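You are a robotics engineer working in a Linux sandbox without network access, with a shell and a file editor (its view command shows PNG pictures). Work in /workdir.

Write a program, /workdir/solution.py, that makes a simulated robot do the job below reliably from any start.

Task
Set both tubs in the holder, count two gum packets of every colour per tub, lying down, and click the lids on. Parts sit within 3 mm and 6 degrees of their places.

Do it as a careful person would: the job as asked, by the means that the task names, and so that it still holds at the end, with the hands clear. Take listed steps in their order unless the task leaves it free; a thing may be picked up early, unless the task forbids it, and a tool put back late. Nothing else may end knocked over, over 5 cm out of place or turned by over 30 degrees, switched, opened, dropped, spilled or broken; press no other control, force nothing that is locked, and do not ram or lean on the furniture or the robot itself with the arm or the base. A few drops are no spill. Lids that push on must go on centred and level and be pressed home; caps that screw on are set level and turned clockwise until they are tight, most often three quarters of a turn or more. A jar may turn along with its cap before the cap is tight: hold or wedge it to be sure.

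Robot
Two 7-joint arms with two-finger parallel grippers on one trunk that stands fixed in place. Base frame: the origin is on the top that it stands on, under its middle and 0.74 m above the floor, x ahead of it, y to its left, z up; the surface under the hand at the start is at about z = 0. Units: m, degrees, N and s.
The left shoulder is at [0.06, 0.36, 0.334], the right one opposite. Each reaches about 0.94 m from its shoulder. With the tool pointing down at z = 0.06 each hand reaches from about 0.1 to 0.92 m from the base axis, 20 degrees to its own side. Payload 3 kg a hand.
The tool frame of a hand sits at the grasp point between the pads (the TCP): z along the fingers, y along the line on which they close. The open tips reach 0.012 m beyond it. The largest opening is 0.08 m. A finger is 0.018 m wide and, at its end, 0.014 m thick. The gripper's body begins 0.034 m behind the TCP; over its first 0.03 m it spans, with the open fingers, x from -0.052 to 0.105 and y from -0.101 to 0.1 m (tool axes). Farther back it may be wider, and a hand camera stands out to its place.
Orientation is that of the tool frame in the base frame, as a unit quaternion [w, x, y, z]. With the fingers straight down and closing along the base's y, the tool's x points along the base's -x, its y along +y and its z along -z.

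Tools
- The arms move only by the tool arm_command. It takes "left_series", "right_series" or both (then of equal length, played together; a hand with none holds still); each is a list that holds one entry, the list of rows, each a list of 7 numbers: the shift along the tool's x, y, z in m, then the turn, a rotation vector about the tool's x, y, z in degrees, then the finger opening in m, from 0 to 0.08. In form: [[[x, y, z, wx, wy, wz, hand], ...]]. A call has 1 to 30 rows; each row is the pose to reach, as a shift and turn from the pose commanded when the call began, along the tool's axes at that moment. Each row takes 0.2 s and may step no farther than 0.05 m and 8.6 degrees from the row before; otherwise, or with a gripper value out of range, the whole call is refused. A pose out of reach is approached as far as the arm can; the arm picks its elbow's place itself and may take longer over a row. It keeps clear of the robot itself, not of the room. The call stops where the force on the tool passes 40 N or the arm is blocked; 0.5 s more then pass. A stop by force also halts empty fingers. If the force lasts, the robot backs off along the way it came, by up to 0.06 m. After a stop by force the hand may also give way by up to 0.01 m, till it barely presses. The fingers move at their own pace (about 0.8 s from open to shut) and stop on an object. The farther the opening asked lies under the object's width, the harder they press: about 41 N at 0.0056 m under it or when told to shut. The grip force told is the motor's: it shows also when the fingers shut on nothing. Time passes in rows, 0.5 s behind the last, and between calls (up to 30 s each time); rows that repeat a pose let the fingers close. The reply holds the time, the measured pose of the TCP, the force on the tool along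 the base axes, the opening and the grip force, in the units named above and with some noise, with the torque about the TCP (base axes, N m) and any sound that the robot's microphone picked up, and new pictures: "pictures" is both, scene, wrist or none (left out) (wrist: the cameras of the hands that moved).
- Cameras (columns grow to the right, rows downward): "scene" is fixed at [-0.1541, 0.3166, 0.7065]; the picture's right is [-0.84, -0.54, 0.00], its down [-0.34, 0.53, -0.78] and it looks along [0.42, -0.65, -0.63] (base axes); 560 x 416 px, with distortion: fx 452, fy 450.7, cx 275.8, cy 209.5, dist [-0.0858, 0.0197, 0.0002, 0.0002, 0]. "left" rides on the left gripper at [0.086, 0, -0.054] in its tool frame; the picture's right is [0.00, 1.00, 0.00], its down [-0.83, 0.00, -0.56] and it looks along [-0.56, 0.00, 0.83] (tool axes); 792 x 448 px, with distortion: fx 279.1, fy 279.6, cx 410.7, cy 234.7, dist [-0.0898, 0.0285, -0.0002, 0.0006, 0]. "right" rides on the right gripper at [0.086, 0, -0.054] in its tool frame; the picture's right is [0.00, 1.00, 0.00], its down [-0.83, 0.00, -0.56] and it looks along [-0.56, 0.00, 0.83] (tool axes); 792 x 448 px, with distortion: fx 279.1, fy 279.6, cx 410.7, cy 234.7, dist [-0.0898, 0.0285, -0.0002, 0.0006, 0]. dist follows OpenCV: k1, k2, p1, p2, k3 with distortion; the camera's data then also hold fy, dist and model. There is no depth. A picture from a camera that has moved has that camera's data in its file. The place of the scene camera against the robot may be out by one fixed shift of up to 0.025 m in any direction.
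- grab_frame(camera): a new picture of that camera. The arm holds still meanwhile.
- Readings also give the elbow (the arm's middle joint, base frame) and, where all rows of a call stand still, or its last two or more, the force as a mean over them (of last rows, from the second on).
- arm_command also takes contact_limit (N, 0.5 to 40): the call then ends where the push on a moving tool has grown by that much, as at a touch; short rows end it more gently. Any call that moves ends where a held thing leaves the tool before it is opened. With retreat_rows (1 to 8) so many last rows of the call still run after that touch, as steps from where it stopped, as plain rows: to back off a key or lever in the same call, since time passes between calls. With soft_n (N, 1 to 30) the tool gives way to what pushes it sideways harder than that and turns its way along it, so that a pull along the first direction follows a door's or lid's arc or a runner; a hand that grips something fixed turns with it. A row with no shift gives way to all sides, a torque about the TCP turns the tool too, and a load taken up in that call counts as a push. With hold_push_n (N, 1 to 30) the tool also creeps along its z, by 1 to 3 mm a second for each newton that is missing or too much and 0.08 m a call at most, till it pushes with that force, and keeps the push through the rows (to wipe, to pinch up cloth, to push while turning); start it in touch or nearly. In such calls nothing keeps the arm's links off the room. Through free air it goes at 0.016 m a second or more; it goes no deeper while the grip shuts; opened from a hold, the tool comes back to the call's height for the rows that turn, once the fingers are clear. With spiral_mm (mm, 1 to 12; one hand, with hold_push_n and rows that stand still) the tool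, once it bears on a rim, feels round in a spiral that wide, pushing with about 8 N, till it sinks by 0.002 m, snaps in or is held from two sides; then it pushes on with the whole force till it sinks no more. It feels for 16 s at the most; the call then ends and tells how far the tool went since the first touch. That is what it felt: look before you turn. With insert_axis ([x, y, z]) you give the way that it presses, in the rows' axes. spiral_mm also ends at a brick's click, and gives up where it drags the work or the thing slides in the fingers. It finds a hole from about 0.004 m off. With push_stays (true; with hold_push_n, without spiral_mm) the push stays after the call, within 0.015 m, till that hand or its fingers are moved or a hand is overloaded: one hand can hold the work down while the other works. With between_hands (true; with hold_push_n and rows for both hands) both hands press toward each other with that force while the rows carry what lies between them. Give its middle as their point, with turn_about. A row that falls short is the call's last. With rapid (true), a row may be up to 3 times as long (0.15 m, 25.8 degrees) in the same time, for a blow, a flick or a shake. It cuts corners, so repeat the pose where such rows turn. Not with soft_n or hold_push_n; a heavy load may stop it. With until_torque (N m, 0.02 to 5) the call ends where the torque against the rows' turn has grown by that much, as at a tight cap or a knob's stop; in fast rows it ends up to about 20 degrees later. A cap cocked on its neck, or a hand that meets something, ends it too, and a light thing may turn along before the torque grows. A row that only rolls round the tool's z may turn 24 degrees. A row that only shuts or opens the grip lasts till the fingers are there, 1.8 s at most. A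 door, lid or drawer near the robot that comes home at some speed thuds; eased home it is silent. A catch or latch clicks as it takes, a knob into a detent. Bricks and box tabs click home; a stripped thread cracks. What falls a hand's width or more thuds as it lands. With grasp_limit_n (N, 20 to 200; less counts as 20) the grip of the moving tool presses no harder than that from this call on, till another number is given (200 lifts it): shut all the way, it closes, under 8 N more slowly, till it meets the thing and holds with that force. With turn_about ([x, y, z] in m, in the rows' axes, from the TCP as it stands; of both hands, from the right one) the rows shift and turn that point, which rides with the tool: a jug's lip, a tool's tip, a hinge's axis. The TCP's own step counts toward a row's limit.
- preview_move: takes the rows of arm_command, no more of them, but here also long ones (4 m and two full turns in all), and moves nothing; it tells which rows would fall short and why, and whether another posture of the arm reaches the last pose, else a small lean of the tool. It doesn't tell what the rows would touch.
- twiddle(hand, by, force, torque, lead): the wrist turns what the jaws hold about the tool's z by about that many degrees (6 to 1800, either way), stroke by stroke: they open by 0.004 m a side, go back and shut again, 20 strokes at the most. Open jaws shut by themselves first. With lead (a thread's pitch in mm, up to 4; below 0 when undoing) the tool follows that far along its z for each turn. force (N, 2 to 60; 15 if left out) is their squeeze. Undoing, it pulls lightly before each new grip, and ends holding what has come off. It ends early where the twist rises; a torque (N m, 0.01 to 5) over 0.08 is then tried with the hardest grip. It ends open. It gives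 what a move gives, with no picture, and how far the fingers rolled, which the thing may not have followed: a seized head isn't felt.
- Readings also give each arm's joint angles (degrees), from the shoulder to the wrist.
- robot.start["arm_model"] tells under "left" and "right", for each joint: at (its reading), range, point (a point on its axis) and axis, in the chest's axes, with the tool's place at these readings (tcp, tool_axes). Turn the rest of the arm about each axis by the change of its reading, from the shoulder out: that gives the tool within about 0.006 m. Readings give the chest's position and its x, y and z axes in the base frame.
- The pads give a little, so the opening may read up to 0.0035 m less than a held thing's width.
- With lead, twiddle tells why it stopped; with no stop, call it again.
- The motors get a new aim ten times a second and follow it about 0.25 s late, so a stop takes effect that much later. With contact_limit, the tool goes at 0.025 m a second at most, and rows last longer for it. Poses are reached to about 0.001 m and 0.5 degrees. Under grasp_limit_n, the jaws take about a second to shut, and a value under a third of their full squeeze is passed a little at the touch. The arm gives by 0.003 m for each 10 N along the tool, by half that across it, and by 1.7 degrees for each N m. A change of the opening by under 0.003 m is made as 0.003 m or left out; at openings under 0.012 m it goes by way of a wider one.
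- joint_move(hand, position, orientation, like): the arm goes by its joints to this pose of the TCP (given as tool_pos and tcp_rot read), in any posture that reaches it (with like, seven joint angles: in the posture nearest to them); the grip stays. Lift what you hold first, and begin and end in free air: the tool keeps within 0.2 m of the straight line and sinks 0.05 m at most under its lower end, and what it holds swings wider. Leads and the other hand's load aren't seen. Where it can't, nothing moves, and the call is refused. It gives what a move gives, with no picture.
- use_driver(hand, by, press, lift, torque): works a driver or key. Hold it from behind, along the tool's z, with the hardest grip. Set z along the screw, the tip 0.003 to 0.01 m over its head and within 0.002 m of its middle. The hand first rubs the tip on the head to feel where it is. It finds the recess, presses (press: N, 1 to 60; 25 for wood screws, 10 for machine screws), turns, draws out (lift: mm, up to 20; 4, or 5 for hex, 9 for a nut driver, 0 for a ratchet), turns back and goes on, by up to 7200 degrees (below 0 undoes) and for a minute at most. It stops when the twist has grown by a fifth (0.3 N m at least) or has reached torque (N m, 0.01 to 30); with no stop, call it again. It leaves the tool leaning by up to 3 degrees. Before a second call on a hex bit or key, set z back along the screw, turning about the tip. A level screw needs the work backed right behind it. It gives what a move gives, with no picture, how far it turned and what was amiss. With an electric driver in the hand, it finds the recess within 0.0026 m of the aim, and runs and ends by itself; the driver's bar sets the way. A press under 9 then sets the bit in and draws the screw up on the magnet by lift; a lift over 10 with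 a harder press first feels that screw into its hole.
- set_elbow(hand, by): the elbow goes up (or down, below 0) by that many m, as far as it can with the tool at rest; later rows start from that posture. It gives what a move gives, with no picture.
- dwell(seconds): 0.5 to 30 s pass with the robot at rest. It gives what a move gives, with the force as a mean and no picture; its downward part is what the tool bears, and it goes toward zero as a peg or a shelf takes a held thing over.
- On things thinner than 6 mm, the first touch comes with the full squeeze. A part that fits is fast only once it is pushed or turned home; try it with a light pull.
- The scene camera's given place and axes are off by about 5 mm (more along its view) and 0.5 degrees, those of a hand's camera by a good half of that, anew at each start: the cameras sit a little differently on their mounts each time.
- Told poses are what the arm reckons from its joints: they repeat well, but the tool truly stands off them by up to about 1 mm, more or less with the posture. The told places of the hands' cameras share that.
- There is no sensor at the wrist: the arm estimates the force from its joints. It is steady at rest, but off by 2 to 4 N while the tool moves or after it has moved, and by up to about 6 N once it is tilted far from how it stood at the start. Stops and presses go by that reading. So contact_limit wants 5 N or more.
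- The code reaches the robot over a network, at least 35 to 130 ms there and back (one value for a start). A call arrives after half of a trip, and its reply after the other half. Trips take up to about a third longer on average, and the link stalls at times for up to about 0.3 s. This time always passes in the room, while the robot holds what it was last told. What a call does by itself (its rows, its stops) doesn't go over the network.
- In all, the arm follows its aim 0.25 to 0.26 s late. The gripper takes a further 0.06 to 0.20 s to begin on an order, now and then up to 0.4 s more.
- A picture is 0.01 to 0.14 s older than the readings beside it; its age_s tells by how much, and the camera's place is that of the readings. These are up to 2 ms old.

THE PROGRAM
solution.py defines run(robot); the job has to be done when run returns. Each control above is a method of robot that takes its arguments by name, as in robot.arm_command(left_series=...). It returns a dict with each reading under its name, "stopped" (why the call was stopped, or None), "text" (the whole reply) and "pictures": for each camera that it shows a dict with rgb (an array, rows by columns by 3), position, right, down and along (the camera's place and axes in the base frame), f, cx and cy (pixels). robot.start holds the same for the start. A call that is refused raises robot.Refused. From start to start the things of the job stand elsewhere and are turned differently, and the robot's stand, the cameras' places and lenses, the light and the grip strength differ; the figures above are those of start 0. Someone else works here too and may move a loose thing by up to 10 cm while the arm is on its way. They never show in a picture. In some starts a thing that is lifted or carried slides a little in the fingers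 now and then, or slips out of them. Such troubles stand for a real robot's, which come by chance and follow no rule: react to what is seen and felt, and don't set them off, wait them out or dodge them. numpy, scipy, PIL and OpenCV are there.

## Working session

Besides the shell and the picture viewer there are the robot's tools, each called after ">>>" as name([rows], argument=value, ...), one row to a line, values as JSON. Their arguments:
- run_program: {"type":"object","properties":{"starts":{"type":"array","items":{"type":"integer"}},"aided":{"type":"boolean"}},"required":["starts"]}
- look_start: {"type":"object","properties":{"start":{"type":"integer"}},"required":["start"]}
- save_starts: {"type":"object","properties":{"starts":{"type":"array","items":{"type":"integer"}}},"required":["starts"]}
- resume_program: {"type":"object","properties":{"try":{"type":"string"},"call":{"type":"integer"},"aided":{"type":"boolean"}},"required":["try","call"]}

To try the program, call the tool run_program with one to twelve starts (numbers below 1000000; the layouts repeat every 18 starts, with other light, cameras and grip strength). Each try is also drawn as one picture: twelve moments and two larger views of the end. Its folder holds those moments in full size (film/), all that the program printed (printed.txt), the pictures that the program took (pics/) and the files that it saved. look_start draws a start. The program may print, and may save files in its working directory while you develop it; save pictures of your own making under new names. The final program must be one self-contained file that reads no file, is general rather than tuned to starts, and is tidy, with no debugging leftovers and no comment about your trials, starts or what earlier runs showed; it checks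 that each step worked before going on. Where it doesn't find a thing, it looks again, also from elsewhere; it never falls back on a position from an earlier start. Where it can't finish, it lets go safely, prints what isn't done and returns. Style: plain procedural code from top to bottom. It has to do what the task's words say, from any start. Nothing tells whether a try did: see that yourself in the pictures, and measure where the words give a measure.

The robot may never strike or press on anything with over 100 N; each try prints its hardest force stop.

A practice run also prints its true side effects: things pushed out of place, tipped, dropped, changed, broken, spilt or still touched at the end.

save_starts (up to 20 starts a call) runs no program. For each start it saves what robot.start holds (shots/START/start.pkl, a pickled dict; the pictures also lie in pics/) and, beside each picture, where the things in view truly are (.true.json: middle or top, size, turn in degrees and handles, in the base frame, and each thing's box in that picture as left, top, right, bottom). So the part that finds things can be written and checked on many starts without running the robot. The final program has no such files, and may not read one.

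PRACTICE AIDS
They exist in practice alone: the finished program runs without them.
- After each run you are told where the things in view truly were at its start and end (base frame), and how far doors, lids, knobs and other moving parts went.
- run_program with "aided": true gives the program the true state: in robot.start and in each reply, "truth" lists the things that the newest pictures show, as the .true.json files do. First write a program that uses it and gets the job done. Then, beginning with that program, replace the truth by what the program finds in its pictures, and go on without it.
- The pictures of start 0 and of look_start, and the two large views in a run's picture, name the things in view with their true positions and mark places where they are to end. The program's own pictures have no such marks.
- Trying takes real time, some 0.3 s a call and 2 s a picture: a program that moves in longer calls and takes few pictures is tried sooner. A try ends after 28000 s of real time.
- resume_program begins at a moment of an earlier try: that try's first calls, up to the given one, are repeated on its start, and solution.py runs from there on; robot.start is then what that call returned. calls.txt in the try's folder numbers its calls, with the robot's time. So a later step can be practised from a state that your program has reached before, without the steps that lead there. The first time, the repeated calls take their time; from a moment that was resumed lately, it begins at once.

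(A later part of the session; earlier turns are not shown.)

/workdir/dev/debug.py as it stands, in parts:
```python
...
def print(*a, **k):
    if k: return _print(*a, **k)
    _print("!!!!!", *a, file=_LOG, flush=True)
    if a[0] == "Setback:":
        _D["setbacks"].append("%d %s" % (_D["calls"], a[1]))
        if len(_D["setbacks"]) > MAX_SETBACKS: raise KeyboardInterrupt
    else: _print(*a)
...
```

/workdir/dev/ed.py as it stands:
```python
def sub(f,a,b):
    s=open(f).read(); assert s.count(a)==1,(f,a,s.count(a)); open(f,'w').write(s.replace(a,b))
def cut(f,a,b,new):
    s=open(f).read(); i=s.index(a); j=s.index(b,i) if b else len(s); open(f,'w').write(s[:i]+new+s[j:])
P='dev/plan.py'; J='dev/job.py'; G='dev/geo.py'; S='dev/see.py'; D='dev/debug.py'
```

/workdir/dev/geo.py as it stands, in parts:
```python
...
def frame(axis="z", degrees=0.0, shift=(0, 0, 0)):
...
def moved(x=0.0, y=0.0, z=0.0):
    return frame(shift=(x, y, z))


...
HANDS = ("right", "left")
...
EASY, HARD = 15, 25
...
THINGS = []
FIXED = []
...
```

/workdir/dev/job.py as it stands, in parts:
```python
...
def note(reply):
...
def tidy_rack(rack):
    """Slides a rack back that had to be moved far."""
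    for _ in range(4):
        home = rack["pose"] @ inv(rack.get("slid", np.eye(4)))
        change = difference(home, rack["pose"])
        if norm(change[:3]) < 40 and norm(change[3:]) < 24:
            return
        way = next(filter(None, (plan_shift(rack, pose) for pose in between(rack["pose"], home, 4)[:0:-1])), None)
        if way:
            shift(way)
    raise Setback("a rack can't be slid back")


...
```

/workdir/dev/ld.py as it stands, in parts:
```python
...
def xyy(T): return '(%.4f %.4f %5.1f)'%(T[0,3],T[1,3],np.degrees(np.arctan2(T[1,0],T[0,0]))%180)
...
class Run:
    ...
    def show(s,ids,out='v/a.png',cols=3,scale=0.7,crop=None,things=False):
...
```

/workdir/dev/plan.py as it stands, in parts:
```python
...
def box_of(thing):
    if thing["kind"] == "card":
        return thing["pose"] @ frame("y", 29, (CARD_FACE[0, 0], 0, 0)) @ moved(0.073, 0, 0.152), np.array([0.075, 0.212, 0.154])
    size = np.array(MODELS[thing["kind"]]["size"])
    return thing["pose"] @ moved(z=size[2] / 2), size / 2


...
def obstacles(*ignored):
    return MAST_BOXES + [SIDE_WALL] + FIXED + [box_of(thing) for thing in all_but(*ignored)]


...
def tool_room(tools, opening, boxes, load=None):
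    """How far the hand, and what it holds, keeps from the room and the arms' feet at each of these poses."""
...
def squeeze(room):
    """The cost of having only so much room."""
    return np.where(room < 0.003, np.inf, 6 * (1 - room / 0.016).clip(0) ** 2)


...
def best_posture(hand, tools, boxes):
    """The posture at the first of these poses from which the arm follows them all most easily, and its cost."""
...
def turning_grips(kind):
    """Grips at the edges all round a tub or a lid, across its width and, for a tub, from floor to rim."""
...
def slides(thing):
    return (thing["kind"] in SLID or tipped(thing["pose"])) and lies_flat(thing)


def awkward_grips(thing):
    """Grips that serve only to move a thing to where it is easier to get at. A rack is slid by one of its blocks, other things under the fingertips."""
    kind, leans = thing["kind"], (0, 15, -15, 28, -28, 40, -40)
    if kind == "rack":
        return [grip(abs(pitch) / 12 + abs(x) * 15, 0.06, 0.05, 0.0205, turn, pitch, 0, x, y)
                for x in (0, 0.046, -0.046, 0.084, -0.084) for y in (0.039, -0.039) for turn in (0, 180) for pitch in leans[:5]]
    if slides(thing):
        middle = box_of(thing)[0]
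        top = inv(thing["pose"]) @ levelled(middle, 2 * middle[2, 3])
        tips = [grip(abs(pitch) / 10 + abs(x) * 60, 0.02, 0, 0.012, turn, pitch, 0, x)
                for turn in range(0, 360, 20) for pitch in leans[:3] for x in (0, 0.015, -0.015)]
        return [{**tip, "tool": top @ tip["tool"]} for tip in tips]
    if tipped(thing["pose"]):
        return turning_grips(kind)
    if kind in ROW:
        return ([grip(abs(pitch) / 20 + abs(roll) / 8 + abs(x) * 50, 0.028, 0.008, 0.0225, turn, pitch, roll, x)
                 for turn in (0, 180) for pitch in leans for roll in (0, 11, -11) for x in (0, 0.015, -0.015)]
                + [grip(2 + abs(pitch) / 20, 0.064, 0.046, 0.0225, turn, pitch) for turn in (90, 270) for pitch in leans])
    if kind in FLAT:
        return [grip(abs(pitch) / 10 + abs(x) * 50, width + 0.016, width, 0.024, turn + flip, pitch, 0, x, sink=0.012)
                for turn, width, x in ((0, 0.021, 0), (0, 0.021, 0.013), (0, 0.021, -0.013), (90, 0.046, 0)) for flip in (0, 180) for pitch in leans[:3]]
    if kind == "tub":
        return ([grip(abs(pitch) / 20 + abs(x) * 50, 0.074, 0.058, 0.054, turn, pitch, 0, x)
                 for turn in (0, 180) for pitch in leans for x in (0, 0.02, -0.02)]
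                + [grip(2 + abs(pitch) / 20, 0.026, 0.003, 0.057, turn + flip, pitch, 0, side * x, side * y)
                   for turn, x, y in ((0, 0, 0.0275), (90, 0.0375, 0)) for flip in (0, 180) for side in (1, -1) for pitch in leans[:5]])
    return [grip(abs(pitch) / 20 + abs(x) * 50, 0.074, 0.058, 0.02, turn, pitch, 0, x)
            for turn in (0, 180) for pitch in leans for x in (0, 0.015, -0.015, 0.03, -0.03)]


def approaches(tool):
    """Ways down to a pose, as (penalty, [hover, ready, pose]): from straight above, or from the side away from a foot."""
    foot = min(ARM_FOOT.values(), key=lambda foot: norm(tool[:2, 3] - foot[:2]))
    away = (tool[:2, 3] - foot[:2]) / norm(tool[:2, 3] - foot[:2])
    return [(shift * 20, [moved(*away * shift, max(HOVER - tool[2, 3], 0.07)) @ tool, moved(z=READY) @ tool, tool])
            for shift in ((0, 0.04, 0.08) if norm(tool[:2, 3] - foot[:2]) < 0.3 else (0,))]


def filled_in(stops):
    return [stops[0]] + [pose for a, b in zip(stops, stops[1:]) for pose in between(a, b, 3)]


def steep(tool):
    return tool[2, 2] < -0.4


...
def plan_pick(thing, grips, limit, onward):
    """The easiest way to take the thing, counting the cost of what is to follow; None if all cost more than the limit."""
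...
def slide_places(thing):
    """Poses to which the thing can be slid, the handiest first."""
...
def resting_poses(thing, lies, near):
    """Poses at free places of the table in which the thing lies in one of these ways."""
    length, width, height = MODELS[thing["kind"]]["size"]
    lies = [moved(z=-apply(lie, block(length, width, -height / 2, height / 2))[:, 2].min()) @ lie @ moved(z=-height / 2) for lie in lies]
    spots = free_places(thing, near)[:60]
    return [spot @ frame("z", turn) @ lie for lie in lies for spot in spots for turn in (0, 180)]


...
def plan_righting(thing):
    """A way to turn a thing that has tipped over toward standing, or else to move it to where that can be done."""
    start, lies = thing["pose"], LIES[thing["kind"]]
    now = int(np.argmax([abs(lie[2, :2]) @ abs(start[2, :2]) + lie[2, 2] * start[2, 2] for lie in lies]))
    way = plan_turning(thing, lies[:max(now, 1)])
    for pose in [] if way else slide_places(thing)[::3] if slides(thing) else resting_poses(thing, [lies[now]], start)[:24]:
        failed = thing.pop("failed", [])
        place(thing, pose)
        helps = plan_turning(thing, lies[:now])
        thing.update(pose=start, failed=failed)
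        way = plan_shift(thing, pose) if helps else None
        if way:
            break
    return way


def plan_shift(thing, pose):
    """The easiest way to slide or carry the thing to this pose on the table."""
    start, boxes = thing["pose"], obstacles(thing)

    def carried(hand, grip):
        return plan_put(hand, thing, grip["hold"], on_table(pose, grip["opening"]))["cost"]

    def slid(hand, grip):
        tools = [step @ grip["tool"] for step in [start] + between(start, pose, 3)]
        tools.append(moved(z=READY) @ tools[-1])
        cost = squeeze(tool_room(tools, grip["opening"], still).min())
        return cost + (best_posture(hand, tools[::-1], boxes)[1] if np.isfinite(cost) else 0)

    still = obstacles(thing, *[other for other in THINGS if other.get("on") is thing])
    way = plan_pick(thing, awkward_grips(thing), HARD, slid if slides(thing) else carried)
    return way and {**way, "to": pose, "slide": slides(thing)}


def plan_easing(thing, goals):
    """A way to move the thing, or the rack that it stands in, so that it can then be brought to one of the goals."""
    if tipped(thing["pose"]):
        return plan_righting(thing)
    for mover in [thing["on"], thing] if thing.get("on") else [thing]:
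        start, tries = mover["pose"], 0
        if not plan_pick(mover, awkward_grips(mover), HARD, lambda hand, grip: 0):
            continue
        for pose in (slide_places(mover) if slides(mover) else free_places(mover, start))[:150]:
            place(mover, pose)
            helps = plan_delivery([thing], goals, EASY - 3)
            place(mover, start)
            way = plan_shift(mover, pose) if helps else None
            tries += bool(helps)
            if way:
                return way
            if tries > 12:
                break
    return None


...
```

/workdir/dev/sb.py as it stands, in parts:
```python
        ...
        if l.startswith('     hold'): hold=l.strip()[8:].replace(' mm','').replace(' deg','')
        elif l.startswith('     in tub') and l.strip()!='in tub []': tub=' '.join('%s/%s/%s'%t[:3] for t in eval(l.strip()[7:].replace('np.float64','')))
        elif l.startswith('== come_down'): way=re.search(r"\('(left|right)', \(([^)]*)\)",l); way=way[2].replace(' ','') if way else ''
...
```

```bash
cd /workdir; dev/lg 028_start291 72 132 200 | head -90
```

```text
72 t164 hop<travel joint l [0.32, 0.0275, 0.1499] F [0.5, -1.5, 0.9] op 0.0577 [23, -3, 30, 156, 23, 20, -58] like-off 8  
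73 t165 snap<seat_tub l [0.3205, 0.0275, 0.1502] F [0.4, -1.5, 0.7] op 0.0577 [23, -3, 30, 156, 23, 20, -58]   
     hold err[0.5 -2.5 0.2 mm 0.9 deg tilt 0]
74 t166 seat_tub<keep_trying l [0.3199, 0.0293, 0.1048] F [-0.9, -1.1, 2.3] op 0.0577 [23, 6, 29, 157, 18, 10, -55]   
75 t169 lower<seat_tub l [0.32, 0.0295, 0.0721] F [-0.7, -1.6, 0.8] op 0.0577 [27, 14, 24, 156, 12, 4, -52]  STOP r13 touch 
76 t170 lower<seat_tub l [0.32, 0.0294, 0.0718] F [1.2, -0.8, 0.6] op 0.0577 [27, 14, 24, 156, 12, 4, -52]  STOP r3 touch 
77 t171 seat_tub<keep_trying l [0.3199, 0.0294, 0.0794] F [-0.2, -1.5, -0.8] op 0.0577 [25, 12, 26, 156, 13, 5, -53]   
78 t172 seat_tub<keep_trying l [0.3204, 0.0314, 0.0792] F [0.4, -2.3, 0.2] op 0.0577 [25, 12, 26, 156, 14, 5, -52]   
79 t174 lower<seat_tub l [0.3211, 0.031, 0.0717] F [0.6, -0.6, 1.4] op 0.0577 [26, 14, 25, 156, 12, 4, -52]  STOP r5 touch 
80 t175 lower<seat_tub l [0.3207, 0.0309, 0.0712] F [1.4, -1.0, -0.2] op 0.0577 [28, 14, 23, 156, 12, 4, -51]  STOP r3 touch 
81 t176 seat_tub<keep_trying l [0.3203, 0.0312, 0.079] F [0.0, -1.2, -0.3] op 0.0577 [26, 12, 25, 156, 13, 6, -52]   
82 t177 seat_tub<keep_trying l [0.3204, 0.0266, 0.079] F [0.5, -0.9, -0.4] op 0.0577 [26, 12, 25, 156, 12, 6, -52]   
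83 t179 lower<seat_tub l [0.3208, 0.0251, 0.0689] F [1.0, -2.1, 1.6] op 0.0577 [28, 14, 23, 155, 11, 4, -51]  STOP r6 touch 
84 t180 lower<seat_tub l [0.3207, 0.0256, 0.0608] F [0.3, -2.0, 1.3] op 0.0577 [27, 16, 23, 155, 11, 2, -51]  STOP r5 touch 
85 t182 let_go<seat_tub l [0.3201, 0.0265, 0.0609] F [0.2, -2.8, 0.8] op 0.0794 [28, 16, 23, 155, 10, 3, -51]   
86 t183 rise<seat_tub l [0.32, 0.0258, 0.1607] F [1.9, -2.5, -0.4] op 0.0794 [22, -5, 32, 156, 24, 22, -58]   
87 t184 snap<seat_tub l [0.3203, 0.0258, 0.1607] F [1.8, -1.6, -1.1] op 0.0794 [22, -5, 32, 156, 24, 22, -58]   
===== seat_tub
== come_down ('tub', '(0.0607 0.1513 0.0000 y68.6)', ('right', (0.08, 180, 0, 0, 0, 0.0), 0), (6.4), 'None')
88 t188 hop<travel joint l [0.5036, 0.5406, 0.1945] F [1.5, -3.5, 0.7] op 0.0794 [-30, 0, 7, 143, 13, 35, -34] like-off 34  
89 t193 hop<travel joint l [-0.0222, 0.8786, 0.2408] F [1.7, -1.2, -0.1] op 0.0794 [-143, 4, 43, 130, 4, 47, -10] like-off 7  
90 t195 hop<travel joint r [0.3735, -0.7546, 0.2145] F [-1.7, -0.4, -0.3] op 0.0801 [-101, 8, 49, 130, -4, 52, -43] like-off 3  
91 t196 hop<travel joint r [0.547, -0.3983, 0.2051] F [-0.9, -1.0, -0.5] op 0.0801 [-67, 13, 64, 129, -13, 57, -75] like-off 0  
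92 t198 hop<travel joint r [0.4246, -0.0326, 0.1566] F [1.4, -1.1, -1.2] op 0.0801 [-26, 29, 69, 130, -36, 56, -98] like-off 1  
93 t200 hop<travel joint r [0.0601, 0.1512, 0.14] F [0.3, -0.2, 1.5] op 0.0801 [15, 47, 76, 130, -60, 54, -119] like-off 1  
94 t201 snap<come_down r [0.0608, 0.1513, 0.14] F [0.3, -0.1, 1.4] op 0.0801 [14, 47, 76, 130, -60, 54, -119]   
     refit tub True [0.92] (0.0624 0.1501 0.0000 y66.6) moved 2.0 err[0.4 -0.9 0.0 mm -0.4 deg tilt 0] 0.0s
95 t202 come_down<take r [0.0625, 0.1504, 0.0866] F [1.3, 0.6, 0.1] op 0.0801 [20, 49, 67, 130, -66, 50, -114]   
96 t203 snap<come_down r [0.0626, 0.1503, 0.0862] F [1.4, 0.5, 0.6] op 0.0801 [20, 49, 67, 130, -66, 50, -114]   
     refit tub True [0.89] (0.0628 0.1506 0.0000 y66.9) moved 0.6 err[0.8 -0.4 0.0 mm -0.1 deg tilt 0] 0.0s
97 t206 take<fetch r [0.0625, 0.1502, 0.0518] F [-1.3, -0.4, 2.2] op 0.0801 [24, 52, 61, 128, -70, 48, -112]   
98 t207 shut<take r [0.0626, 0.1503, 0.0517] F [-1.0, -0.7, 1.1] op 0.0577 [24, 52, 62, 128, -70, 48, -112]   
99 t208 take<fetch r [0.0627, 0.1501, 0.0639] F [-0.2, -0.1, -0.7] op 0.0577 [23, 51, 63, 129, -68, 48, -113]   
100 t210 rise<take r [0.0627, 0.1509, 0.1403] F [0.3, -0.3, -1.8] op 0.0 [15, 46, 76, 130, -59, 54, -118]  STOP r4 the held thing left the tool; the commanded pose is now the measured one 
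!!!!! Setback: the tub is not in the right hand
101 t211 rise<keep_trying r [0.0623, 0.1504, 0.15] F [0.5, 0.3, -1.1] op 0.0 [14, 45, 77, 131, -58, 55, -118]   
===== find_again
102 t213 hop<travel joint r [0.2327, 0.1508, 0.2504] F [0.3, 0.0, -1.3] op 0.0 [28, 6, 44, 126, -5, 50, -105] like-off 1  
103 t214 hop<travel joint r [0.1622, 0.1512, 0.1999] F [0.3, 0.3, -1.1] op 0.0 [57, 7, 21, 132, -4, 42, -99] like-off 2  
104 t216 snap<views_from r [0.1625, 0.1512, 0.1998] F [0.3, 0.2, -1.1] op 0.0801 [57, 7, 21, 132, -4, 42, -99]   
105 t218 hop<travel joint r [0.1332, 0.0804, 0.2001] F [-0.7, 0.1, 0.0] op 0.0801 [80, -5, 1, 147, 0, 38, -55] like-off 5  
106 t219 snap<views_from r [0.1332, 0.0806, 0.2001] F [-0.8, 0.2, 0.1] op 0.0801 [80, -5, 1, 146, 0, 38, -55]   
107 t222 hop<travel joint r [0.2096, 0.0589, 0.2219] F [-0.3, 0.3, -0.1] op 0.0801 [9, -3, 65, 136, -8, 60, -38] like-off 5  
108 t224 hop<travel joint r [0.063, 0.1314, 0.2] F [0.3, -1.1, -0.5] op 0.0801 [4, 35, 87, 135, -46, 53, 32] like-off 2  
109 t225 snap<views_from r [0.0631, 0.1313, 0.1999] F [0.3, -1.0, -0.4] op 0.0801 [4, 35, 87, 135, -46, 53, 32]   
110 t228 hop<travel joint r [0.3542, -0.0231, 0.1618] F [0.0, 0.2, -0.5] op 0.0801 [10, 10, 43, 135, -23, 57, -23] like-off 1  
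111 t230 hop<travel joint r [0.504, -0.2417, 0.3328] F [-1.2, 0.4, -1.6] op 0.0801 [14, -15, 1, 135, 0, 60, -77] like-off 1  
112 t232 hop<travel joint r [0.3419, -0.0095, 0.1409] F [0.4, -1.0, -1.2] op 0.0801 [14, 17, 42, 131, -28, 62, -131] like-off 0  
113 joint_move REFUSED right [0.049 0.165 0.2  ] [12.0, 49.0, 85.0, 127.0, -57.0, 64.0, -186.0]
114 joint_move REFUSED right [0.049 0.165 0.2  ] [12.0, 75.0, 94.0, 125.0, -75.0, 85.0, -178.0]
115 t234 hop<travel joint r [0.2647, 0.0885, 0.1738] F [-0.5, -1.6, -0.5] op 0.0801 [4, 30, 69, 124, -40, 69, -168] like-off 0  
116 joint_move REFUSED right [0.049 0.165 0.2  ] [12.0, 49.0, 85.0, 127.0, -57.0, 64.0, -186.0]
117 joint_move REFUSED right [0.049 0.165 0.2  ] [12.0, 75.0, 94.0, 125.0, -75.0, 85.0, -178.0]
118 t235 hop<travel joint r [0.2643, 0.0886, 0.2441] F [0.8, -1.6, -0.6] op 0.0801 [-8, 44, 89, 120, -48, 87, -163] like-off 1  
119 joint_move REFUSED right [0.049 0.165 0.2  ] [12.0, 49.0, 85.0, 127.0, -57.0, 64.0, -186.0]
120 joint_move REFUSED right [0.049 0.165 0.2  ] [12.0, 75.0, 94.0, 125.0, -75.0, 85.0, -178.0]
121 t238 hop<travel joint r [0.5311, -0.4657, 0.1981] F [-0.2, 0.1, -0.7] op 0.0801 [-78, 22, 68, 125, -21, 66, -88] like-off 2  
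122 t241 hop<travel joint r [0.347, -0.7681, 0.2061] F [-0.7, 0.9, -0.5] op 0.0801 [-114, 14, 59, 128, -10, 57, -48] like-off 0  
123 t243 hop<travel joint r [-0.0225, -0.8777, 0.2418] F [1.1, -0.9, 0.3] op 0.0801 [-146, 4, 46, 130, 4, 47, -11] like-off 4  
     route 6 5.3s [-143.     3.5   43.   130.1    3.8   46.6  -10.4] [ 91.4199 -51.106   51.3715 171.9143  46.8809  56.4063  99.    ]
124 t252 hop<travel joint l [0.3735, 0.5953, 0.6137] F [-0.6, -0.4, 1.7] op 0.0794 [-11, -41, -9, 122, -32, 80, 48] like-off 1  
125 t254 hop<travel joint l [0.4371, 0.5198, 0.5955] F [0.2, -0.9, 0.9] op 0.0794 [33, -50, -32, 121, -34, 81, 65] like-off 25  
126 t258 hop<travel joint l [0.5477, 0.2159, 0.3537] F [1.3, -0.4, 1.5] op 0.0794 [122, -81, -66, 116, -67, 108, 106] like-off 6  
127 t260 hop<travel joint l [0.0937, 0.1804, 0.5704] F [0.7, -1.0, 0.3] op 0.0794 [104, -77, -6, 140, -12, 96, 101] like-off 0  
128 t262 hop<travel joint l [-0.127, 0.1512, 0.27] F [-0.2, -1.5, 2.2] op 0.0794 [82, -68, 50, 165, 46, 78, 93] like-off 0  
129 t264 hop<travel joint l [-0.1272, 0.1507, 0.2003] F [-0.5, -2.6, 1.4] op 0.0794 [91, -51, 51, 172, 47, 57, 99] like-off 0  
130 t265 snap<views_from l [-0.1273, 0.1508, 0.2001] F [-0.5, -2.6, 1.2] op 0.0794 [91, -51, 51, 172, 47, 56, 99]   
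== made out ('tub', '(0.0095 0.1720 0.0290 y66.0)', 'up', array([-0., -1., -0.]), 0.95, 'err[-0.7 0.4 0.0 mm -1.0 deg tilt 90]') 18s
===== seat_tub
== easing None 65s
!!!!! Setback: no tub can be reached
===== seat_tub
== easing None 65s
!!!!! Setback: no tub can be reached
===== seat_tub
== easing None 68s
!!!!! Setback: no tub can be reached
===== seat_tub
== easing None 66s
!!!!! Setback: no tub can be reached
===== seat_tub
== easing None 72s
!!!!! Setback: no tub can be reached
===== seat_tub
== easing None 72s
!!!!! Setback: no tub can be reached
===== seat_tub
== easing None 68s
!!!!! Setback: no tub can be reached
===== seat_tub
```

```bash
cd /workdir; dev/lg 028_start294 116 150 200 | grep -v "hop<" ; cat dev/t58.py | head -40
```

```text
116 t247 shut<take r [0.307, -0.6388, 0.0356] F [1.2, 0.7, 1.5] op 0.0068 [-12, 18, -32, 157, -22, 11, -59]   
117 t248 take<fetch r [0.3066, -0.639, 0.0469] F [1.8, 0.9, -0.8] op 0.0068 [-11, 16, -34, 157, -24, 13, -58]   
118 t251 rise<take r [0.3078, -0.6392, 0.1404] F [0.2, 1.5, -0.8] op 0.0068 [-8, -7, -39, 158, -34, 34, -54]   
120 t254 feel_down<pass_rim r [0.3209, -0.3792, 0.1136] F [1.0, 1.7, 1.7] op 0.0068 [-6, -14, 3, 172, 1, 36, -5]   
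121 t256 feel_down<pass_rim r [0.3211, -0.3797, 0.0921] F [-0.1, 1.0, 1.6] op 0.0068 [-7, -8, 3, 172, 0, 30, -5]   
122 t258 join_row<add_packet r [0.3207, -0.3793, 0.0699] F [-0.1, 1.0, 1.3] op 0.0068 [-7, -2, 3, 171, 0, 25, -4]   
123 t259 feel_down<join_row r [0.3206, -0.3793, 0.07] F [-0.1, 0.9, 1.2] op 0.0068 [-7, -2, 3, 171, 0, 25, -4]   
124 t261 feel_down<join_row r [0.3204, -0.379, 0.0497] F [1.5, 0.7, 1.6] op 0.0068 [-7, 4, 2, 170, -1, 20, -4]   
125 t262 join_row<add_packet r [0.3205, -0.3792, 0.0478] F [1.7, 1.1, 2.1] op 0.0068 [-7, 4, 2, 170, -1, 20, -4]   
126 t263 let_go<add_packet r [0.3205, -0.3792, 0.0478] F [2.0, 0.6, 2.1] op 0.0119 [-7, 4, 2, 170, -1, 20, -4]   
127 t265 add_packet<keep_trying r [0.3206, -0.3817, 0.1255] F [1.0, 0.7, -0.8] op 0.0119 [-7, -17, 3, 172, 0, 39, -4]   
128 t266 snap<add_packet r [0.3206, -0.3817, 0.1253] F [1.0, 0.7, -1.0] op 0.0281 [-7, -17, 3, 172, 0, 39, -4]   
     in tub [(3, 0, 15, 1, 90)]
     in tub []
===== add_packet
== come_down ('green', '(0.2442 -0.6865 0.0085 y36.8)', ('right', (0.028, 0, 14, 0, 0.0, 0.0), 0), (7.7), 'None')
130 t272 snap<come_down r [0.2443, -0.6865, 0.1401] F [0.2, 0.4, -0.6] op 0.0281 [-18, -8, -43, 159, -40, 31, -62]   
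     refit rack True [0.76] (0.2342 -0.6079 0.0000 y126.8) moved 0.2  0.0s
     refit green True [0.9] (0.2437 -0.6857 0.0085 y37.0) moved 1.0 err[-0.3 -0.7 0.0 mm -0.0 deg tilt 90] 0.0s
131 t273 come_down<take r [0.2439, -0.6858, 0.0692] F [1.5, 1.3, 0.2] op 0.0281 [-16, 11, -43, 159, -29, 13, -66]   
132 t274 snap<come_down r [0.2437, -0.6858, 0.0691] F [0.8, 1.2, 0.6] op 0.0281 [-16, 11, -43, 159, -29, 13, -66]   
     refit green True [0.74] (0.2437 -0.6857 0.0085 y36.9) moved 0.0 err[-0.3 -0.7 0.0 mm -0.1 deg tilt 90] 0.0s
133 t277 take<fetch r [0.2433, -0.6852, 0.0344] F [1.3, 0.1, 1.5] op 0.0281 [-21, 20, -36, 158, -25, 6, -68]   
134 t278 shut<take r [0.2433, -0.6852, 0.0344] F [1.1, 0.1, 1.4] op 0.0068 [-21, 20, -36, 158, -25, 6, -68]   
135 t280 take<fetch r [0.2435, -0.6852, 0.0466] F [0.7, 0.9, 0.0] op 0.0068 [-19, 17, -38, 158, -26, 9, -68]   
136 t281 rise<take r [0.243, -0.6855, 0.14] F [1.1, 0.7, 0.3] op 0.0068 [-14, -9, -47, 159, -41, 32, -62]   
138 t284 snap<join_row r [0.3206, -0.3824, 0.1248] F [0.7, -0.1, 0.6] op 0.0068 [-8, -16, 4, 171, 0, 39, -5]   
     hold err[-1.5 0.6 -0.2 mm -0.4 deg tilt 90]
     entry -7.0 -> -7.0
139 t285 feel_down<pass_rim r [0.3208, -0.3875, 0.1141] F [0.9, 1.5, 1.2] op 0.0068 [-10, -14, 6, 172, -4, 36, -1]   
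140 t287 feel_down<pass_rim r [0.3209, -0.3873, 0.0926] F [0.8, 1.6, 0.8] op 0.0068 [-10, -8, 6, 172, -5, 30, 0]   
141 t289 join_row<add_packet r [0.321, -0.3876, 0.0701] F [1.1, 0.7, 1.0] op 0.0068 [-11, -2, 6, 171, -8, 25, 2]   
142 t290 feel_down<join_row r [0.321, -0.3876, 0.0702] F [1.3, 0.8, 1.1] op 0.0068 [-11, -2, 6, 171, -8, 25, 2]   
143 t292 feel_down<join_row r [0.3203, -0.3879, 0.0502] F [0.9, 1.2, 1.4] op 0.0068 [-12, 3, 5, 170, -12, 20, 5]   
144 t293 join_row<add_packet r [0.3208, -0.3759, 0.0498] F [0.2, -0.5, 1.0] op 0.0068 [-13, 4, 9, 170, 4, 20, -8]   
145 t295 join_row<add_packet r [0.3209, -0.3782, 0.0499] F [0.3, 0.8, 0.8] op 0.0068 [-13, 4, 8, 170, 0, 20, -5]   
146 t296 let_go<add_packet r [0.3209, -0.3782, 0.0498] F [0.3, 0.5, 0.9] op 0.0119 [-13, 4, 8, 170, 0, 20, -5]   
147 t297 add_packet<keep_trying r [0.3204, -0.3819, 0.1254] F [1.4, 0.7, -0.3] op 0.0119 [-12, -17, 9, 172, 2, 39, -6]   
148 t299 snap<add_packet r [0.3206, -0.382, 0.1253] F [1.4, 0.8, -0.4] op 0.0281 [-12, -17, 9, 172, 2, 39, -6]   
     in tub [(-5, -1, 8, -1, 180), (15, 0, 15, 0, 90)]
     in tub []
===== add_packet
== come_down ('orange', '(0.2531 -0.1601 0.0085 y155.0)', ('left', (0.028, 180, 0, 0, 0.0, 0.0), 0), (2.7), 'None')
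exec(open('/workdir/dev/ld.py').read())
def T_of(r,h):
    w,*v=r[h+'_tcp_rot']; T=moved(*r[h+'_tool_pos']); T[:3,:3]=Rotation.from_quat([*v,w]).as_matrix(); return T
rows=[]
for d in sorted(sum((glob.glob('/workdir/runs/%s*'%p) for p in sys.argv[1:]),[])):
    try: R=Run(d.split('/')[-1])
    except Exception as e: continue
    for i,m in R.meta.items():
        if m['who'][1]=='add_packet' and not m['load'] or (m['who'][0]=='add_packet' and not m['load']):
            tubs=[t for t in m['things'] if t['kind']=='tub' and t['pose'] is not None and apart(t['pose'],m['tool'])<0.03]
            if not tubs: continue
            n=len(tubs[0]['packets'])
            tr=R.rec[i][2].get('truth') or []
            tt=[t for t in tr if t['name'].endswith('tub') and norm(np.array(t['centre'][:2])-tubs[0]['pose'][:2,3])<0.02]
            I=inv(tubs[0]['pose'])
            P=[(apply(I,t['centre'])*1000,t['tilt']) for t in tr if 'packet' in t['name']]; P=sorted([(p[0][0],p[0][2],p[1]) for p in P if abs(p[0][0])<40 and abs(p[0][1])<30])
            if len(P)!=n: continue
            h=m['hand']; T=I@T_of(R.rec[i-2][2],h); tip=apply(T,(0,0,0.016))*1000
            rows.append(dict(run=d[-12:],i=i,h=h,n=n,x=tip[0],z=T[2,3]*1000,lean=np.degrees(np.arcsin(T[0,2])),pitch=np.degrees(np.arcsin(T[1,2])),ydir=round(T[0,1]),P=P,op=R.rec[i-3][2][h+'_opening'],F=R.rec[i-3][2][h+'_ft_force'],F2=R.rec[i-2][2][h+'_ft_force']))
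pickle.dump(rows,open('/workdir/v/rel.pkl','wb')); print(len(rows))
```

```bash
cd /workdir; cat > dev/t72.py <<'E'
exec(open('/workdir/dev/ld.py').read())
R=Run('028_start291'); m=R.meta[130]
FIXED[:]=m['fixed']; THINGS[:]=[{'kind':t['kind'],'pose':t['pose']} for t in m['things'] if t['pose'] is not None]
note(R.rec[130][2])
print([ (np.round(b[0][:3,3],2),np.round(b[1],2)) for b in FIXED])
tub={'kind':'tub','pose':frame('z',66,(0.0095,0.172,0.029))@frame('x',-90)@moved(z=-0.033)}; THINGS.append(tub)
print(box_of(tub)[0], slides(tub))
for nm,gr in (('awk',awkward_grips(tub)),('turn',turning_grips('tub'))):
    n=0;k=0;best=[]
    for g in gr:
        if not steep(tub['pose']@g['tool']): continue
        for pen,st in approaches(tub['pose']@g['tool']):
            r=tool_room(filled_in(st),g['opening'],obstacles(tub)).min(); n+=1
            if r>0.003:
                k+=1
                for h in HANDS:
                    j,c=best_posture(h,st,obstacles(tub))
                    if np.isfinite(c): best.append((round(c+float(squeeze(r))+g['penalty']+pen,1),h,g['name'],pen))
    print(nm,n,k,len(best),sorted(best)[:5])
sp=slide_places(tub); print(len(sp)); print([xyy(p) for p in sp[::3]][:40])
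E
OMP_NUM_THREADS=1 python3 dev/t72.py | sed 's/np.float64//g'
```

```text
[(array([0.42, 0.71, 0.08]), array([0.03, 0.02, 0.08])), (array([0.42, 0.59, 0.08]), array([0.03, 0.03, 0.08])), (array([0.29, 0.66, 0.08]), array([0.14, 0.03, 0.08])), (array([0.33, 0.91, 0.08]), array([0.06, 0.07, 0.08])), (array([1.04, 0.  , 0.5 ]), array([0.3, 2. , 1. ]))]
[[ 0.407 -0.    -0.914  0.009]
 [ 0.914  0.     0.407  0.172]
 [ 0.    -1.     0.     0.029]
 [ 0.     0.     0.     1.   ]] True
awk 486 163 18 [(9.3, 'right', (0.02, 40, 0, 0, 0, 0.0), 0), (9.3, 'right', (0.02, 340, 0, 0, 0, 0.0), 0), (9.8, 'right', (0.02, 20, 0, 0, 0, 0.0), 0), (9.9, 'right', (0.02, 140, 0, 0, 0, 0.0), 0), (9.9, 'right', (0.02, 320, 0, 0, 0, 0.0), 0)]
turn 54 2 1 [(10.5, 'right', (0.004, 0, 0), 0)]
123
['(0.0726 0.1586  66.0)', '(0.0396 0.1916  66.0)', '(0.0682 0.1421  66.0)', '(0.0496 0.1759  66.0)', '(0.0496 0.1413  66.0)', '(0.0670 0.1499  48.0)', '(0.0588 0.1971  84.0)', '(0.0423 0.1356  84.0)', '(0.0709 0.1521  84.0)', '(0.0873 0.1861  66.0)', '(0.0873 0.1311  66.0)', '(0.0596 0.1786  84.0)', '(0.0440 0.1672  48.0)', '(0.0523 0.1512  84.0)', '(0.0513 0.1399  48.0)', '(0.0698 0.1976 106.0)', '(0.0405 0.1709  26.0)', '(0.0577 0.1525 106.0)', '(0.0525 0.1258  26.0)', '(0.0900 0.1961  84.0)', '(0.0423 0.1136  84.0)', '(0.0900 0.1411  84.0)', '(0.0440 0.1423  26.0)', '(0.0512 0.1984 106.0)', '(0.0512 0.1638 106.0)', '(0.1196 0.1586  66.0)', '(0.1089 0.1186  66.0)', '(0.0889 0.2086 106.0)', '(0.0687 0.1335 106.0)', '(0.0716 0.1148  26.0)', '(0.1116 0.2086  84.0)', '(0.1116 0.1286  84.0)', '(0.1040 0.1423  26.0)', '(0.0812 0.1118 106.0)', '(0.0932 0.1023  26.0)', '(0.1623 0.1686  84.0)', '(0.1379 0.0899  48.0)', '(0.1451 0.1211 106.0)', '(0.1869 0.0736  66.0)', '(0.1895 0.0836  84.0)']
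```

```bash
cd /workdir; sed -i "s/frame('z',66,(0.0095,0.172,0.029))@frame('x',-90)@moved(z=-0.033)/frame('z',66,(0.0095,0.172,0.029))@frame('x',-90)/" dev/t72.py; OMP_NUM_THREADS=1 python3 dev/t72.py | sed 's/np.float64//g'; python3 - <<'E'
exec(open('/workdir/dev/ld.py').read())
R=Run('028_start291'); R.show([96,104,106,109],cols=2,scale=0.8)
E
```

```text
[(array([0.42, 0.71, 0.08]), array([0.03, 0.02, 0.08])), (array([0.42, 0.59, 0.08]), array([0.03, 0.03, 0.08])), (array([0.29, 0.66, 0.08]), array([0.14, 0.03, 0.08])), (array([0.33, 0.91, 0.08]), array([0.06, 0.07, 0.08])), (array([1.04, 0.  , 0.5 ]), array([0.3, 2. , 1. ]))]
[[ 0.407 -0.    -0.914 -0.021]
 [ 0.914  0.     0.407  0.185]
 [ 0.    -1.     0.     0.029]
 [ 0.     0.     0.     1.   ]] True
awk 486 198 36 [(9.0, 'right', (0.02, 120, 15, 0, -0.015, 0.0), 0), (9.0, 'right', (0.02, 300, -15, 0, -0.015, 0.0), 0), (9.1, 'right', (0.02, 100, 15, 0, -0.015, 0.0), 0), (9.1, 'right', (0.02, 280, -15, 0, -0.015, 0.0), 0), (9.3, 'right', (0.02, 120, 15, 0, 0, 0.0), 0)]
turn 54 7 1 [(10.2, 'right', (0.004, 0, 0), 0)]
118
['(0.0425 0.1720  66.0)', '(0.0095 0.1390  66.0)', '(0.0295 0.1720  66.0)', '(0.0095 0.1920  66.0)', '(0.0268 0.1620  66.0)', '(0.0408 0.1985  84.0)', '(0.0122 0.2150  84.0)', '(0.0204 0.1348  48.0)', '(0.0645 0.1720  66.0)', '(0.0370 0.1244  66.0)', '(0.0239 0.1633  48.0)', '(0.0222 0.1993  84.0)', '(0.0122 0.1620  84.0)', '(0.0295 0.1720  84.0)', '(0.0268 0.1558  26.0)', '(0.0276 0.2231 106.0)', '(0.0276 0.1659 106.0)', '(0.0224 0.1393  26.0)', '(0.0598 0.2095  84.0)', '(0.0397 0.1343  84.0)', '(0.0515 0.1358  48.0)', '(0.0284 0.2045 106.0)', '(0.0111 0.2145 106.0)', '(0.0284 0.1845 106.0)', '(0.0095 0.0920  66.0)', '(0.0661 0.1945 106.0)', '(0.0415 0.1833  26.0)', '(0.0213 0.1081  26.0)', '(0.0922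 0.1820  84.0)', '(0.0522 0.1127  84.0)', '(0.0732 0.1233  48.0)', '(0.0111 0.1145 106.0)', '(0.0804 0.1545 106.0)', '(0.1134 0.1120  66.0)', '(0.1161 0.1220  84.0)', '(0.1138 0.1558  26.0)', '(0.1795 0.1720  66.0)', '(0.1739 0.1633  48.0)', '(0.1811 0.1945 106.0)', '(0.1410 0.0708  26.0)']
```

View /workdir/v/a.png

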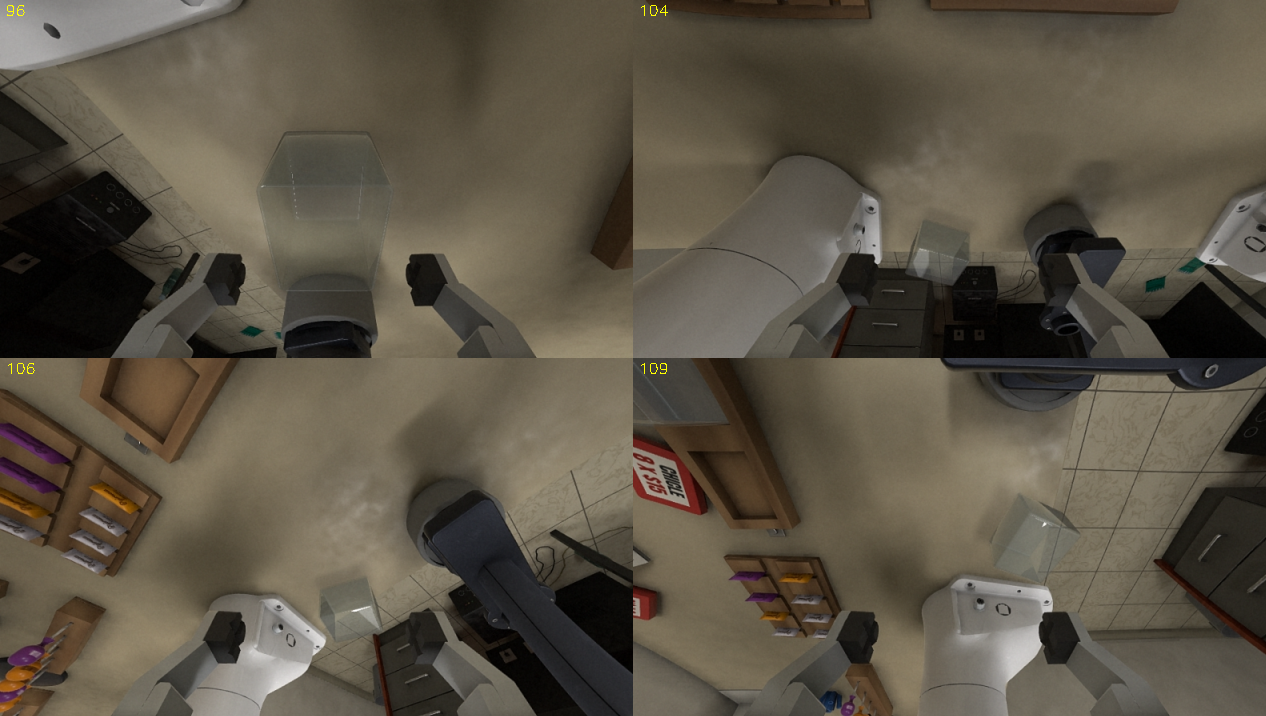

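```bash
cd /workdir; grep -n "awkward_grips\|plan_shift\|slides(" dev/plan.py dev/job.py | cut -c1-170; python3 - <<'E'
exec(open('dev/ed.py').read())
sub(P,"def awkward_grips(thing):","def awkward_grips(thing, slide):")
sub(P,"    if slides(thing):\n        middle = box_of(thing)[0]","    if slide:\n        middle = box_of(thing)[0]")
sub(P,'''    for pose in [] if way else slide_places(thing)[::3] if slides(thing) else resting_poses(thing, [lies[now]], start)[:24]:
''','''    slid, carried = slide_places(thing)[::3] if slides(thing) else [], resting_poses(thing, [lies[now]], start)[:48]
    for pose, slide in [] if way else [(pose, True) for pose in slid] + [(pose, False) for pose in carried]:
''')
sub(P,'''        thing.update(pose=start, failed=failed)
        way = plan_shift(thing, pose) if helps else None''','''        thing.update(pose=start, failed=failed)
        way = plan_shift(thing, pose, slide) if helps else None''')
sub(P,"def plan_shift(thing, pose):","def plan_shift(thing, pose, slide):")
sub(P,'''awkward_grips(thing), HARD, slid if slides(thing) else carried)
    return way and {**way, "to": pose, "slide": slides(thing)}''','''awkward_grips(thing, slide), HARD, slid if slide else carried)
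    return way and {**way, "to": pose, "slide": slide}''')
sub(P,'''        start, tries = mover["pose"], 0
        if not plan_pick(mover, awkward_grips(mover), HARD''','''        start, slide, tries = mover["pose"], slides(mover), 0
        if not plan_pick(mover, awkward_grips(mover, slide), HARD''')
sub(P,"(slide_places(mover) if slides(mover) else","(slide_places(mover) if slide else")
sub(P,"plan_shift(mover, pose) if helps","plan_shift(mover, pose, slide) if helps")
sub(J,"plan_shift(rack, pose) for pose","plan_shift(rack, pose, slide=True) for pose")
E
cat > dev/t73.py <<'E'
exec(open('/workdir/dev/ld.py').read())
R=Run('028_start291'); m=R.meta[130]
FIXED[:]=m['fixed']; THINGS[:]=[{'kind':t['kind'],'pose':t['pose']} for t in m['things'] if t['pose'] is not None]
note(R.rec[130][2])
tub={'kind':'tub','pose':frame('z',66,(0.0095,0.172,0.029))@frame('x',-90)}; THINGS.append(tub)
t=time.time(); w=plan_righting(tub); print(w and (w['name'],w['cost'],w['slide'],xyy(w['to'])),time.time()-t)
E
OMP_NUM_THREADS=1 python3 dev/t73.py
```

```text
dev/plan.py:243:def slides(thing):
dev/plan.py:247:def awkward_grips(thing):
dev/plan.py:253:    if slides(thing):
dev/plan.py:413:    for pose in [] if way else slide_places(thing)[::3] if slides(thing) else resting_poses(thing, [lies[now]], start)[:24]:
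dev/plan.py:418:        way = plan_shift(thing, pose) if helps else None
dev/plan.py:424:def plan_shift(thing, pose):
dev/plan.py:438:    way = plan_pick(thing, awkward_grips(thing), HARD, slid if slides(thing) else carried)
dev/plan.py:439:    return way and {**way, "to": pose, "slide": slides(thing)}
dev/plan.py:448:        if not plan_pick(mover, awkward_grips(mover), HARD, lambda hand, grip: 0):
dev/plan.py:450:        for pose in (slide_places(mover) if slides(mover) else free_places(mover, start))[:150]:
dev/plan.py:454:            way = plan_shift(mover, pose) if helps else None
dev/job.py:670:        way = next(filter(None, (plan_shift(rack, pose) for pose in between(rack["pose"], home, 4)[:0:-1])), None)
(('right', (0.004, 0, 0), 0), np.float64(11.491234922686802), False, '(0.2000 0.1830   0.0)') 71.88187527656555
```

```bash
cd /workdir; sed -n 1,175p dev/see.py
```

```text
# ---------------------------------------------------------------- pictures

def make_view(hand, picture, tool, opening):
    """A picture as log colours (red/green, green/blue, lightness), with its camera, which is taken to ride rigidly on the tool."""
    eye = moved(*apply(tool, ARMS[hand].setdefault("camera", apply(inv(tool), picture["position"]))))
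    eye[:3, :3] = Rotation.from_matrix(np.array([picture[k] for k in ("right", "down", "along")]).T).as_matrix()
    light = np.log(cv2.GaussianBlur(picture["rgb"].astype(np.float32), (0, 0), 0.8) + 4)
    tone = np.dstack([light[..., 0] - light[..., 1], light[..., 1] - light[..., 2], light.mean(2)])
    return {"hand": hand, "eye": eye, "tool": tool, "opening": opening, "tone": tone, "dist": picture["dist"],
            "focus": np.array([picture["f"], picture["fy"]]), "middle": np.array([picture["cx"], picture["cy"]])}


def eye_of(view):
    return view["eye"] @ MOUNT[view["hand"]]


def bearings(view, points):
    local = apply(inv(eye_of(view)), points)
    return (local[..., :2] / np.maximum(local[..., 2:], 1e-3)).clip(-9, 9)


def pixels(view, points):
    x, y = np.moveaxis(bearings(view, points), -1, 0)
    k1, k2, p1, p2, k3 = view["dist"]
    r = x * x + y * y
    gain = 1 + r * (k1 + r * (k2 + r * k3))
    bent = np.stack([x * gain + 2 * p1 * x * y + p2 * (r + 2 * x * x), y * gain + p1 * (r + 2 * y * y) + 2 * p2 * x * y], -1)
    return (bent * view["focus"] + view["middle"]).clip(-9999, 9999)


def tones(view, at):
    """Colours at these pixels, relative to the bare table; NaN where the picture shows nothing."""
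    flat = at.reshape(-1, at.shape[-2], 2).astype(np.float32)
    if flat.size == 0:
        return np.zeros(at.shape[:-1] + (3,))
    found = cv2.remap(view["tone"], flat[..., 0], flat[..., 1], cv2.INTER_LINEAR, borderValue=(np.nan,) * 3)
    return found.reshape(at.shape[:-1] + (3,)) - TABLE_TONE[view["hand"]]


def unbent(view):
    """For each pixel, where it would lie in a wide picture without distortion."""
    if view["hand"] not in UNBENT:
        height, width = view["tone"].shape[:2]
        matrix = np.c_[np.r_[np.diag(view["focus"]), [(0, 0)]], np.r_[view["middle"], 1]]
        at = grid(np.arange(width), np.arange(height))[..., :2].transpose(1, 0, 2).reshape(-1, 1, 2)
        flat = cv2.undistortPoints(at, matrix, np.array(view["dist"], float)).reshape(height, width, 2)
        UNBENT[view["hand"]] = (flat * 300 + (700, 450)).astype(np.float32)
    return UNBENT[view["hand"]]


def without(view, solids, grow=3):
    """The view with these convex solids (each given by its corners) blanked out."""
    hidden = np.zeros((900, 1400), np.uint8)
    for points in solids:
        edges = (points[:, None, None] + (points - points[:, None])[:, :, None] * np.linspace(0, 0.5, 8)[:, None]).reshape(-1, 3)
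        local = apply(inv(eye_of(view)), edges)
        ahead = local[local[:, 2] > 0.02]
        if len(ahead):
            cv2.fillConvexPoly(hidden, cv2.convexHull((ahead[:, :2] / ahead[:, 2:] * 300 + (700, 450)).round().astype(np.int32)), 1)
    hidden = cv2.dilate(cv2.remap(hidden, unbent(view), None, cv2.INTER_NEAREST), np.ones((2 * grow + 1,) * 2, np.uint8))
    return {**view, "tone": np.where(hidden[..., None] > 0, np.float32("nan"), view["tone"])}


def without_hand(view):
    half = view["opening"] / 2
    finger = np.array([(x, half + y, z) for x in (-0.0105, 0.0105) for y, z in FINGER_PROFILE])
    view = without(view, [apply(view["tool"], finger * (1, side, 1)) for side in (1, -1)], 2)
    view["tone"][int(pixels(view, apply(view["tool"], (0.02, 0, -0.034)))[1]) - 12:] = np.nan
    return view


def bare(view):
    """The view without the robot."""
    return without(without_hand(view), [corners(box) for box in MAST_BOXES + FOOT_BOXES])


# ---------------------------------------------------------------- outlines

def match_outline(view, pose, shape, cue, reach, blur=1.5):
    """Looks for the edge of a convex shape in the picture, within reach pixels of where the pose puts it. blur: half its width."""
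    flat = bearings(view, apply(pose, shape))
    hull = cv2.convexHull(flat.astype(np.float32), returnPoints=False)[:, 0]
    points, along = [], []
    for i, j in zip(hull, np.roll(hull, -1)):
        count = int(min(norm(flat[j] - flat[i]) * view["focus"][0] / 3, 60))
        points += [shape[i] + (shape[j] - shape[i]) * k / (count + 1) for k in range(1, count + 1)]
        along += [(shape[j] - shape[i]) * 1e-3] * count
    points, along = np.reshape(points, (-1, 3)), np.reshape(along, (-1, 3))
    at = pixels(view, apply(pose, points))
    ahead = pixels(view, apply(pose, points + along)) - at
    ahead /= norm(ahead, axis=1, keepdims=True) + 1e-12
    inward = np.c_[-ahead[:, 1], ahead[:, 0]]
    steps, half = np.arange(-reach - blur - 0.5, reach + blur + 0.6, 0.5), int(2 * blur)
    profile = sum(tones(view, (at + side * ahead)[:, None] + steps[:, None] * inward[:, None]) for side in (-1.5, 0, 1.5)) @ cue / 3
    rise = profile[:, 2 * half:] - profile[:, :-2 * half]
    seen = np.isfinite(rise).all(1)
    points, at, inward, rise = points[seen], at[seen], inward[seen], rise[seen]
    steps = steps[half:-half]
    peak = np.argmax((rise * (1 - 0.3 * (steps / reach) ** 2))[:, 1:-1], 1) + 1
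    before, top, after = (rise[np.arange(len(peak)), peak + k] for k in (-1, 0, 1))
    offset = steps[peak] + 0.25 * ((after - before) / np.maximum(2 * top - before - after, 1e-6)).clip(-1, 1)
    return {"view": view, "points": points, "inward": inward, "target": at + offset[:, None] * inward, "weight": top.clip(0, 1), "blur": blur}


def misses(match, pose):
    return ((pixels(match["view"], apply(pose, match["points"])) - match["target"]) * match["inward"]).sum(1)


def fit_outline(views, pose, outlines, freedom=ON_TABLE, reaches=(8, 4, 2)):
    """Moves the pose till its outlines lie on the pictures' edges; also gives the share of them that does."""
    free = np.flatnonzero(freedom)
    spread = np.array(freedom, float)[free]
    change = np.zeros(len(free))

    pivot = levelled(pose @ moved(*outlines[0][0].mean(0)))
    pivot[2, 3] = apply(pose, outlines[0][0])[:, 2].mean()
    held = inv(pivot) @ pose

    def posed(change):
        return pivot @ nudge(np.eye(6)[:, free] @ change) @ held

    for reach in reaches:
        matches = [match_outline(view, posed(change), shape, np.array(cue), reach, *blur) for view in views for shape, cue, *blur in outlines]
        matches = [match for match in matches if len(match["points"])]
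        if sum(len(match["points"]) for match in matches) < 12:
            return pose, 0.0
        change = least_squares(lambda c: np.concatenate([misses(m, posed(c)) * m["weight"] for m in matches] + [c / spread]),
                               change, loss="cauchy", f_scale=max(reach / 4, 0.5), xtol=1e-3, ftol=1e-4).x
    good = [m["weight"] * (abs(misses(m, posed(change))) < 0.8 * m["blur"]) for m in matches]
    return posed(change), float(np.concatenate(good).mean())


def pad_matches(views, reach):
    """The outer edges of the wide open finger pads."""
    matches = [match_outline(view, view["tool"], OPEN_PAD * (1, side, 1), np.array([0, 0, -2.5]), reach) for view in views for side in (1, -1)]
    return [{**match, "weight": match["weight"] * (abs(match["points"][:, 1]) > 0.042)} for match in matches]


def fit_pads(hand, views, change):
    """Moves the camera on its mount, from this change on, till the pads' edges fit; also gives how well they do."""
    def errors(change):
        MOUNT[hand] = nudge(change)
        return np.concatenate([misses(m, m["view"]["tool"]) * m["weight"] for m in pads] + [change / (2.5, 2.5, 2.5, 0.03, 0.03, 0.1)])

    for reach in (10, 4, 2):
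        MOUNT[hand] = nudge(change)
        pads = pad_matches(views, reach)
        change = least_squares(errors, change, loss="soft_l1", xtol=1e-2, ftol=1e-3).x
    MOUNT[hand] = nudge(change)
    return change, sum((m["weight"] * (abs(misses(m, m["view"]["tool"])) < 1)).sum() for m in pads)


def calibrate(hand, views):
    """Finds roughly how the camera sits on its mount from the finger pads, and the table's colour in it."""
    views = [view for view in views if view["hand"] == hand]
    TABLE_TONE[hand] = np.zeros(3)
    fits = [fit_pads(hand, views, np.array([x, y, z, 0, 0, 0.0])) for x in (-4, 0, 4) for y in (-4, 0, 4) for z in (-6, 0, 6)]
    MOUNT[hand] = nudge(max(fits, key=lambda fit: fit[1])[0])
    top = grid(np.arange(0.12, 0.45, 0.01), np.arange(-0.45, 0.6, 0.01))
    TABLE_TONE[hand] = np.nanmedian([tones(view, pixels(view, top)) for view in views], axis=(0, 1, 2))


def calibrate_finely(hand, views, pose, others):
    """Fits the camera's mount together with the holder's pose, to views of it from several sides; gives that pose."""
    (shape, cue), = MODELS["holder"]["outlines"]
    change = np.r_[difference(np.eye(4), MOUNT[hand]), 0, 0, 0]

    def posed(change):
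        MOUNT[hand] = nudge(change[:6])
        return pose @ frame("z", change[8], (*change[6:8] / 1000, 0))

    def errors(change):
        holder = posed(change)
```

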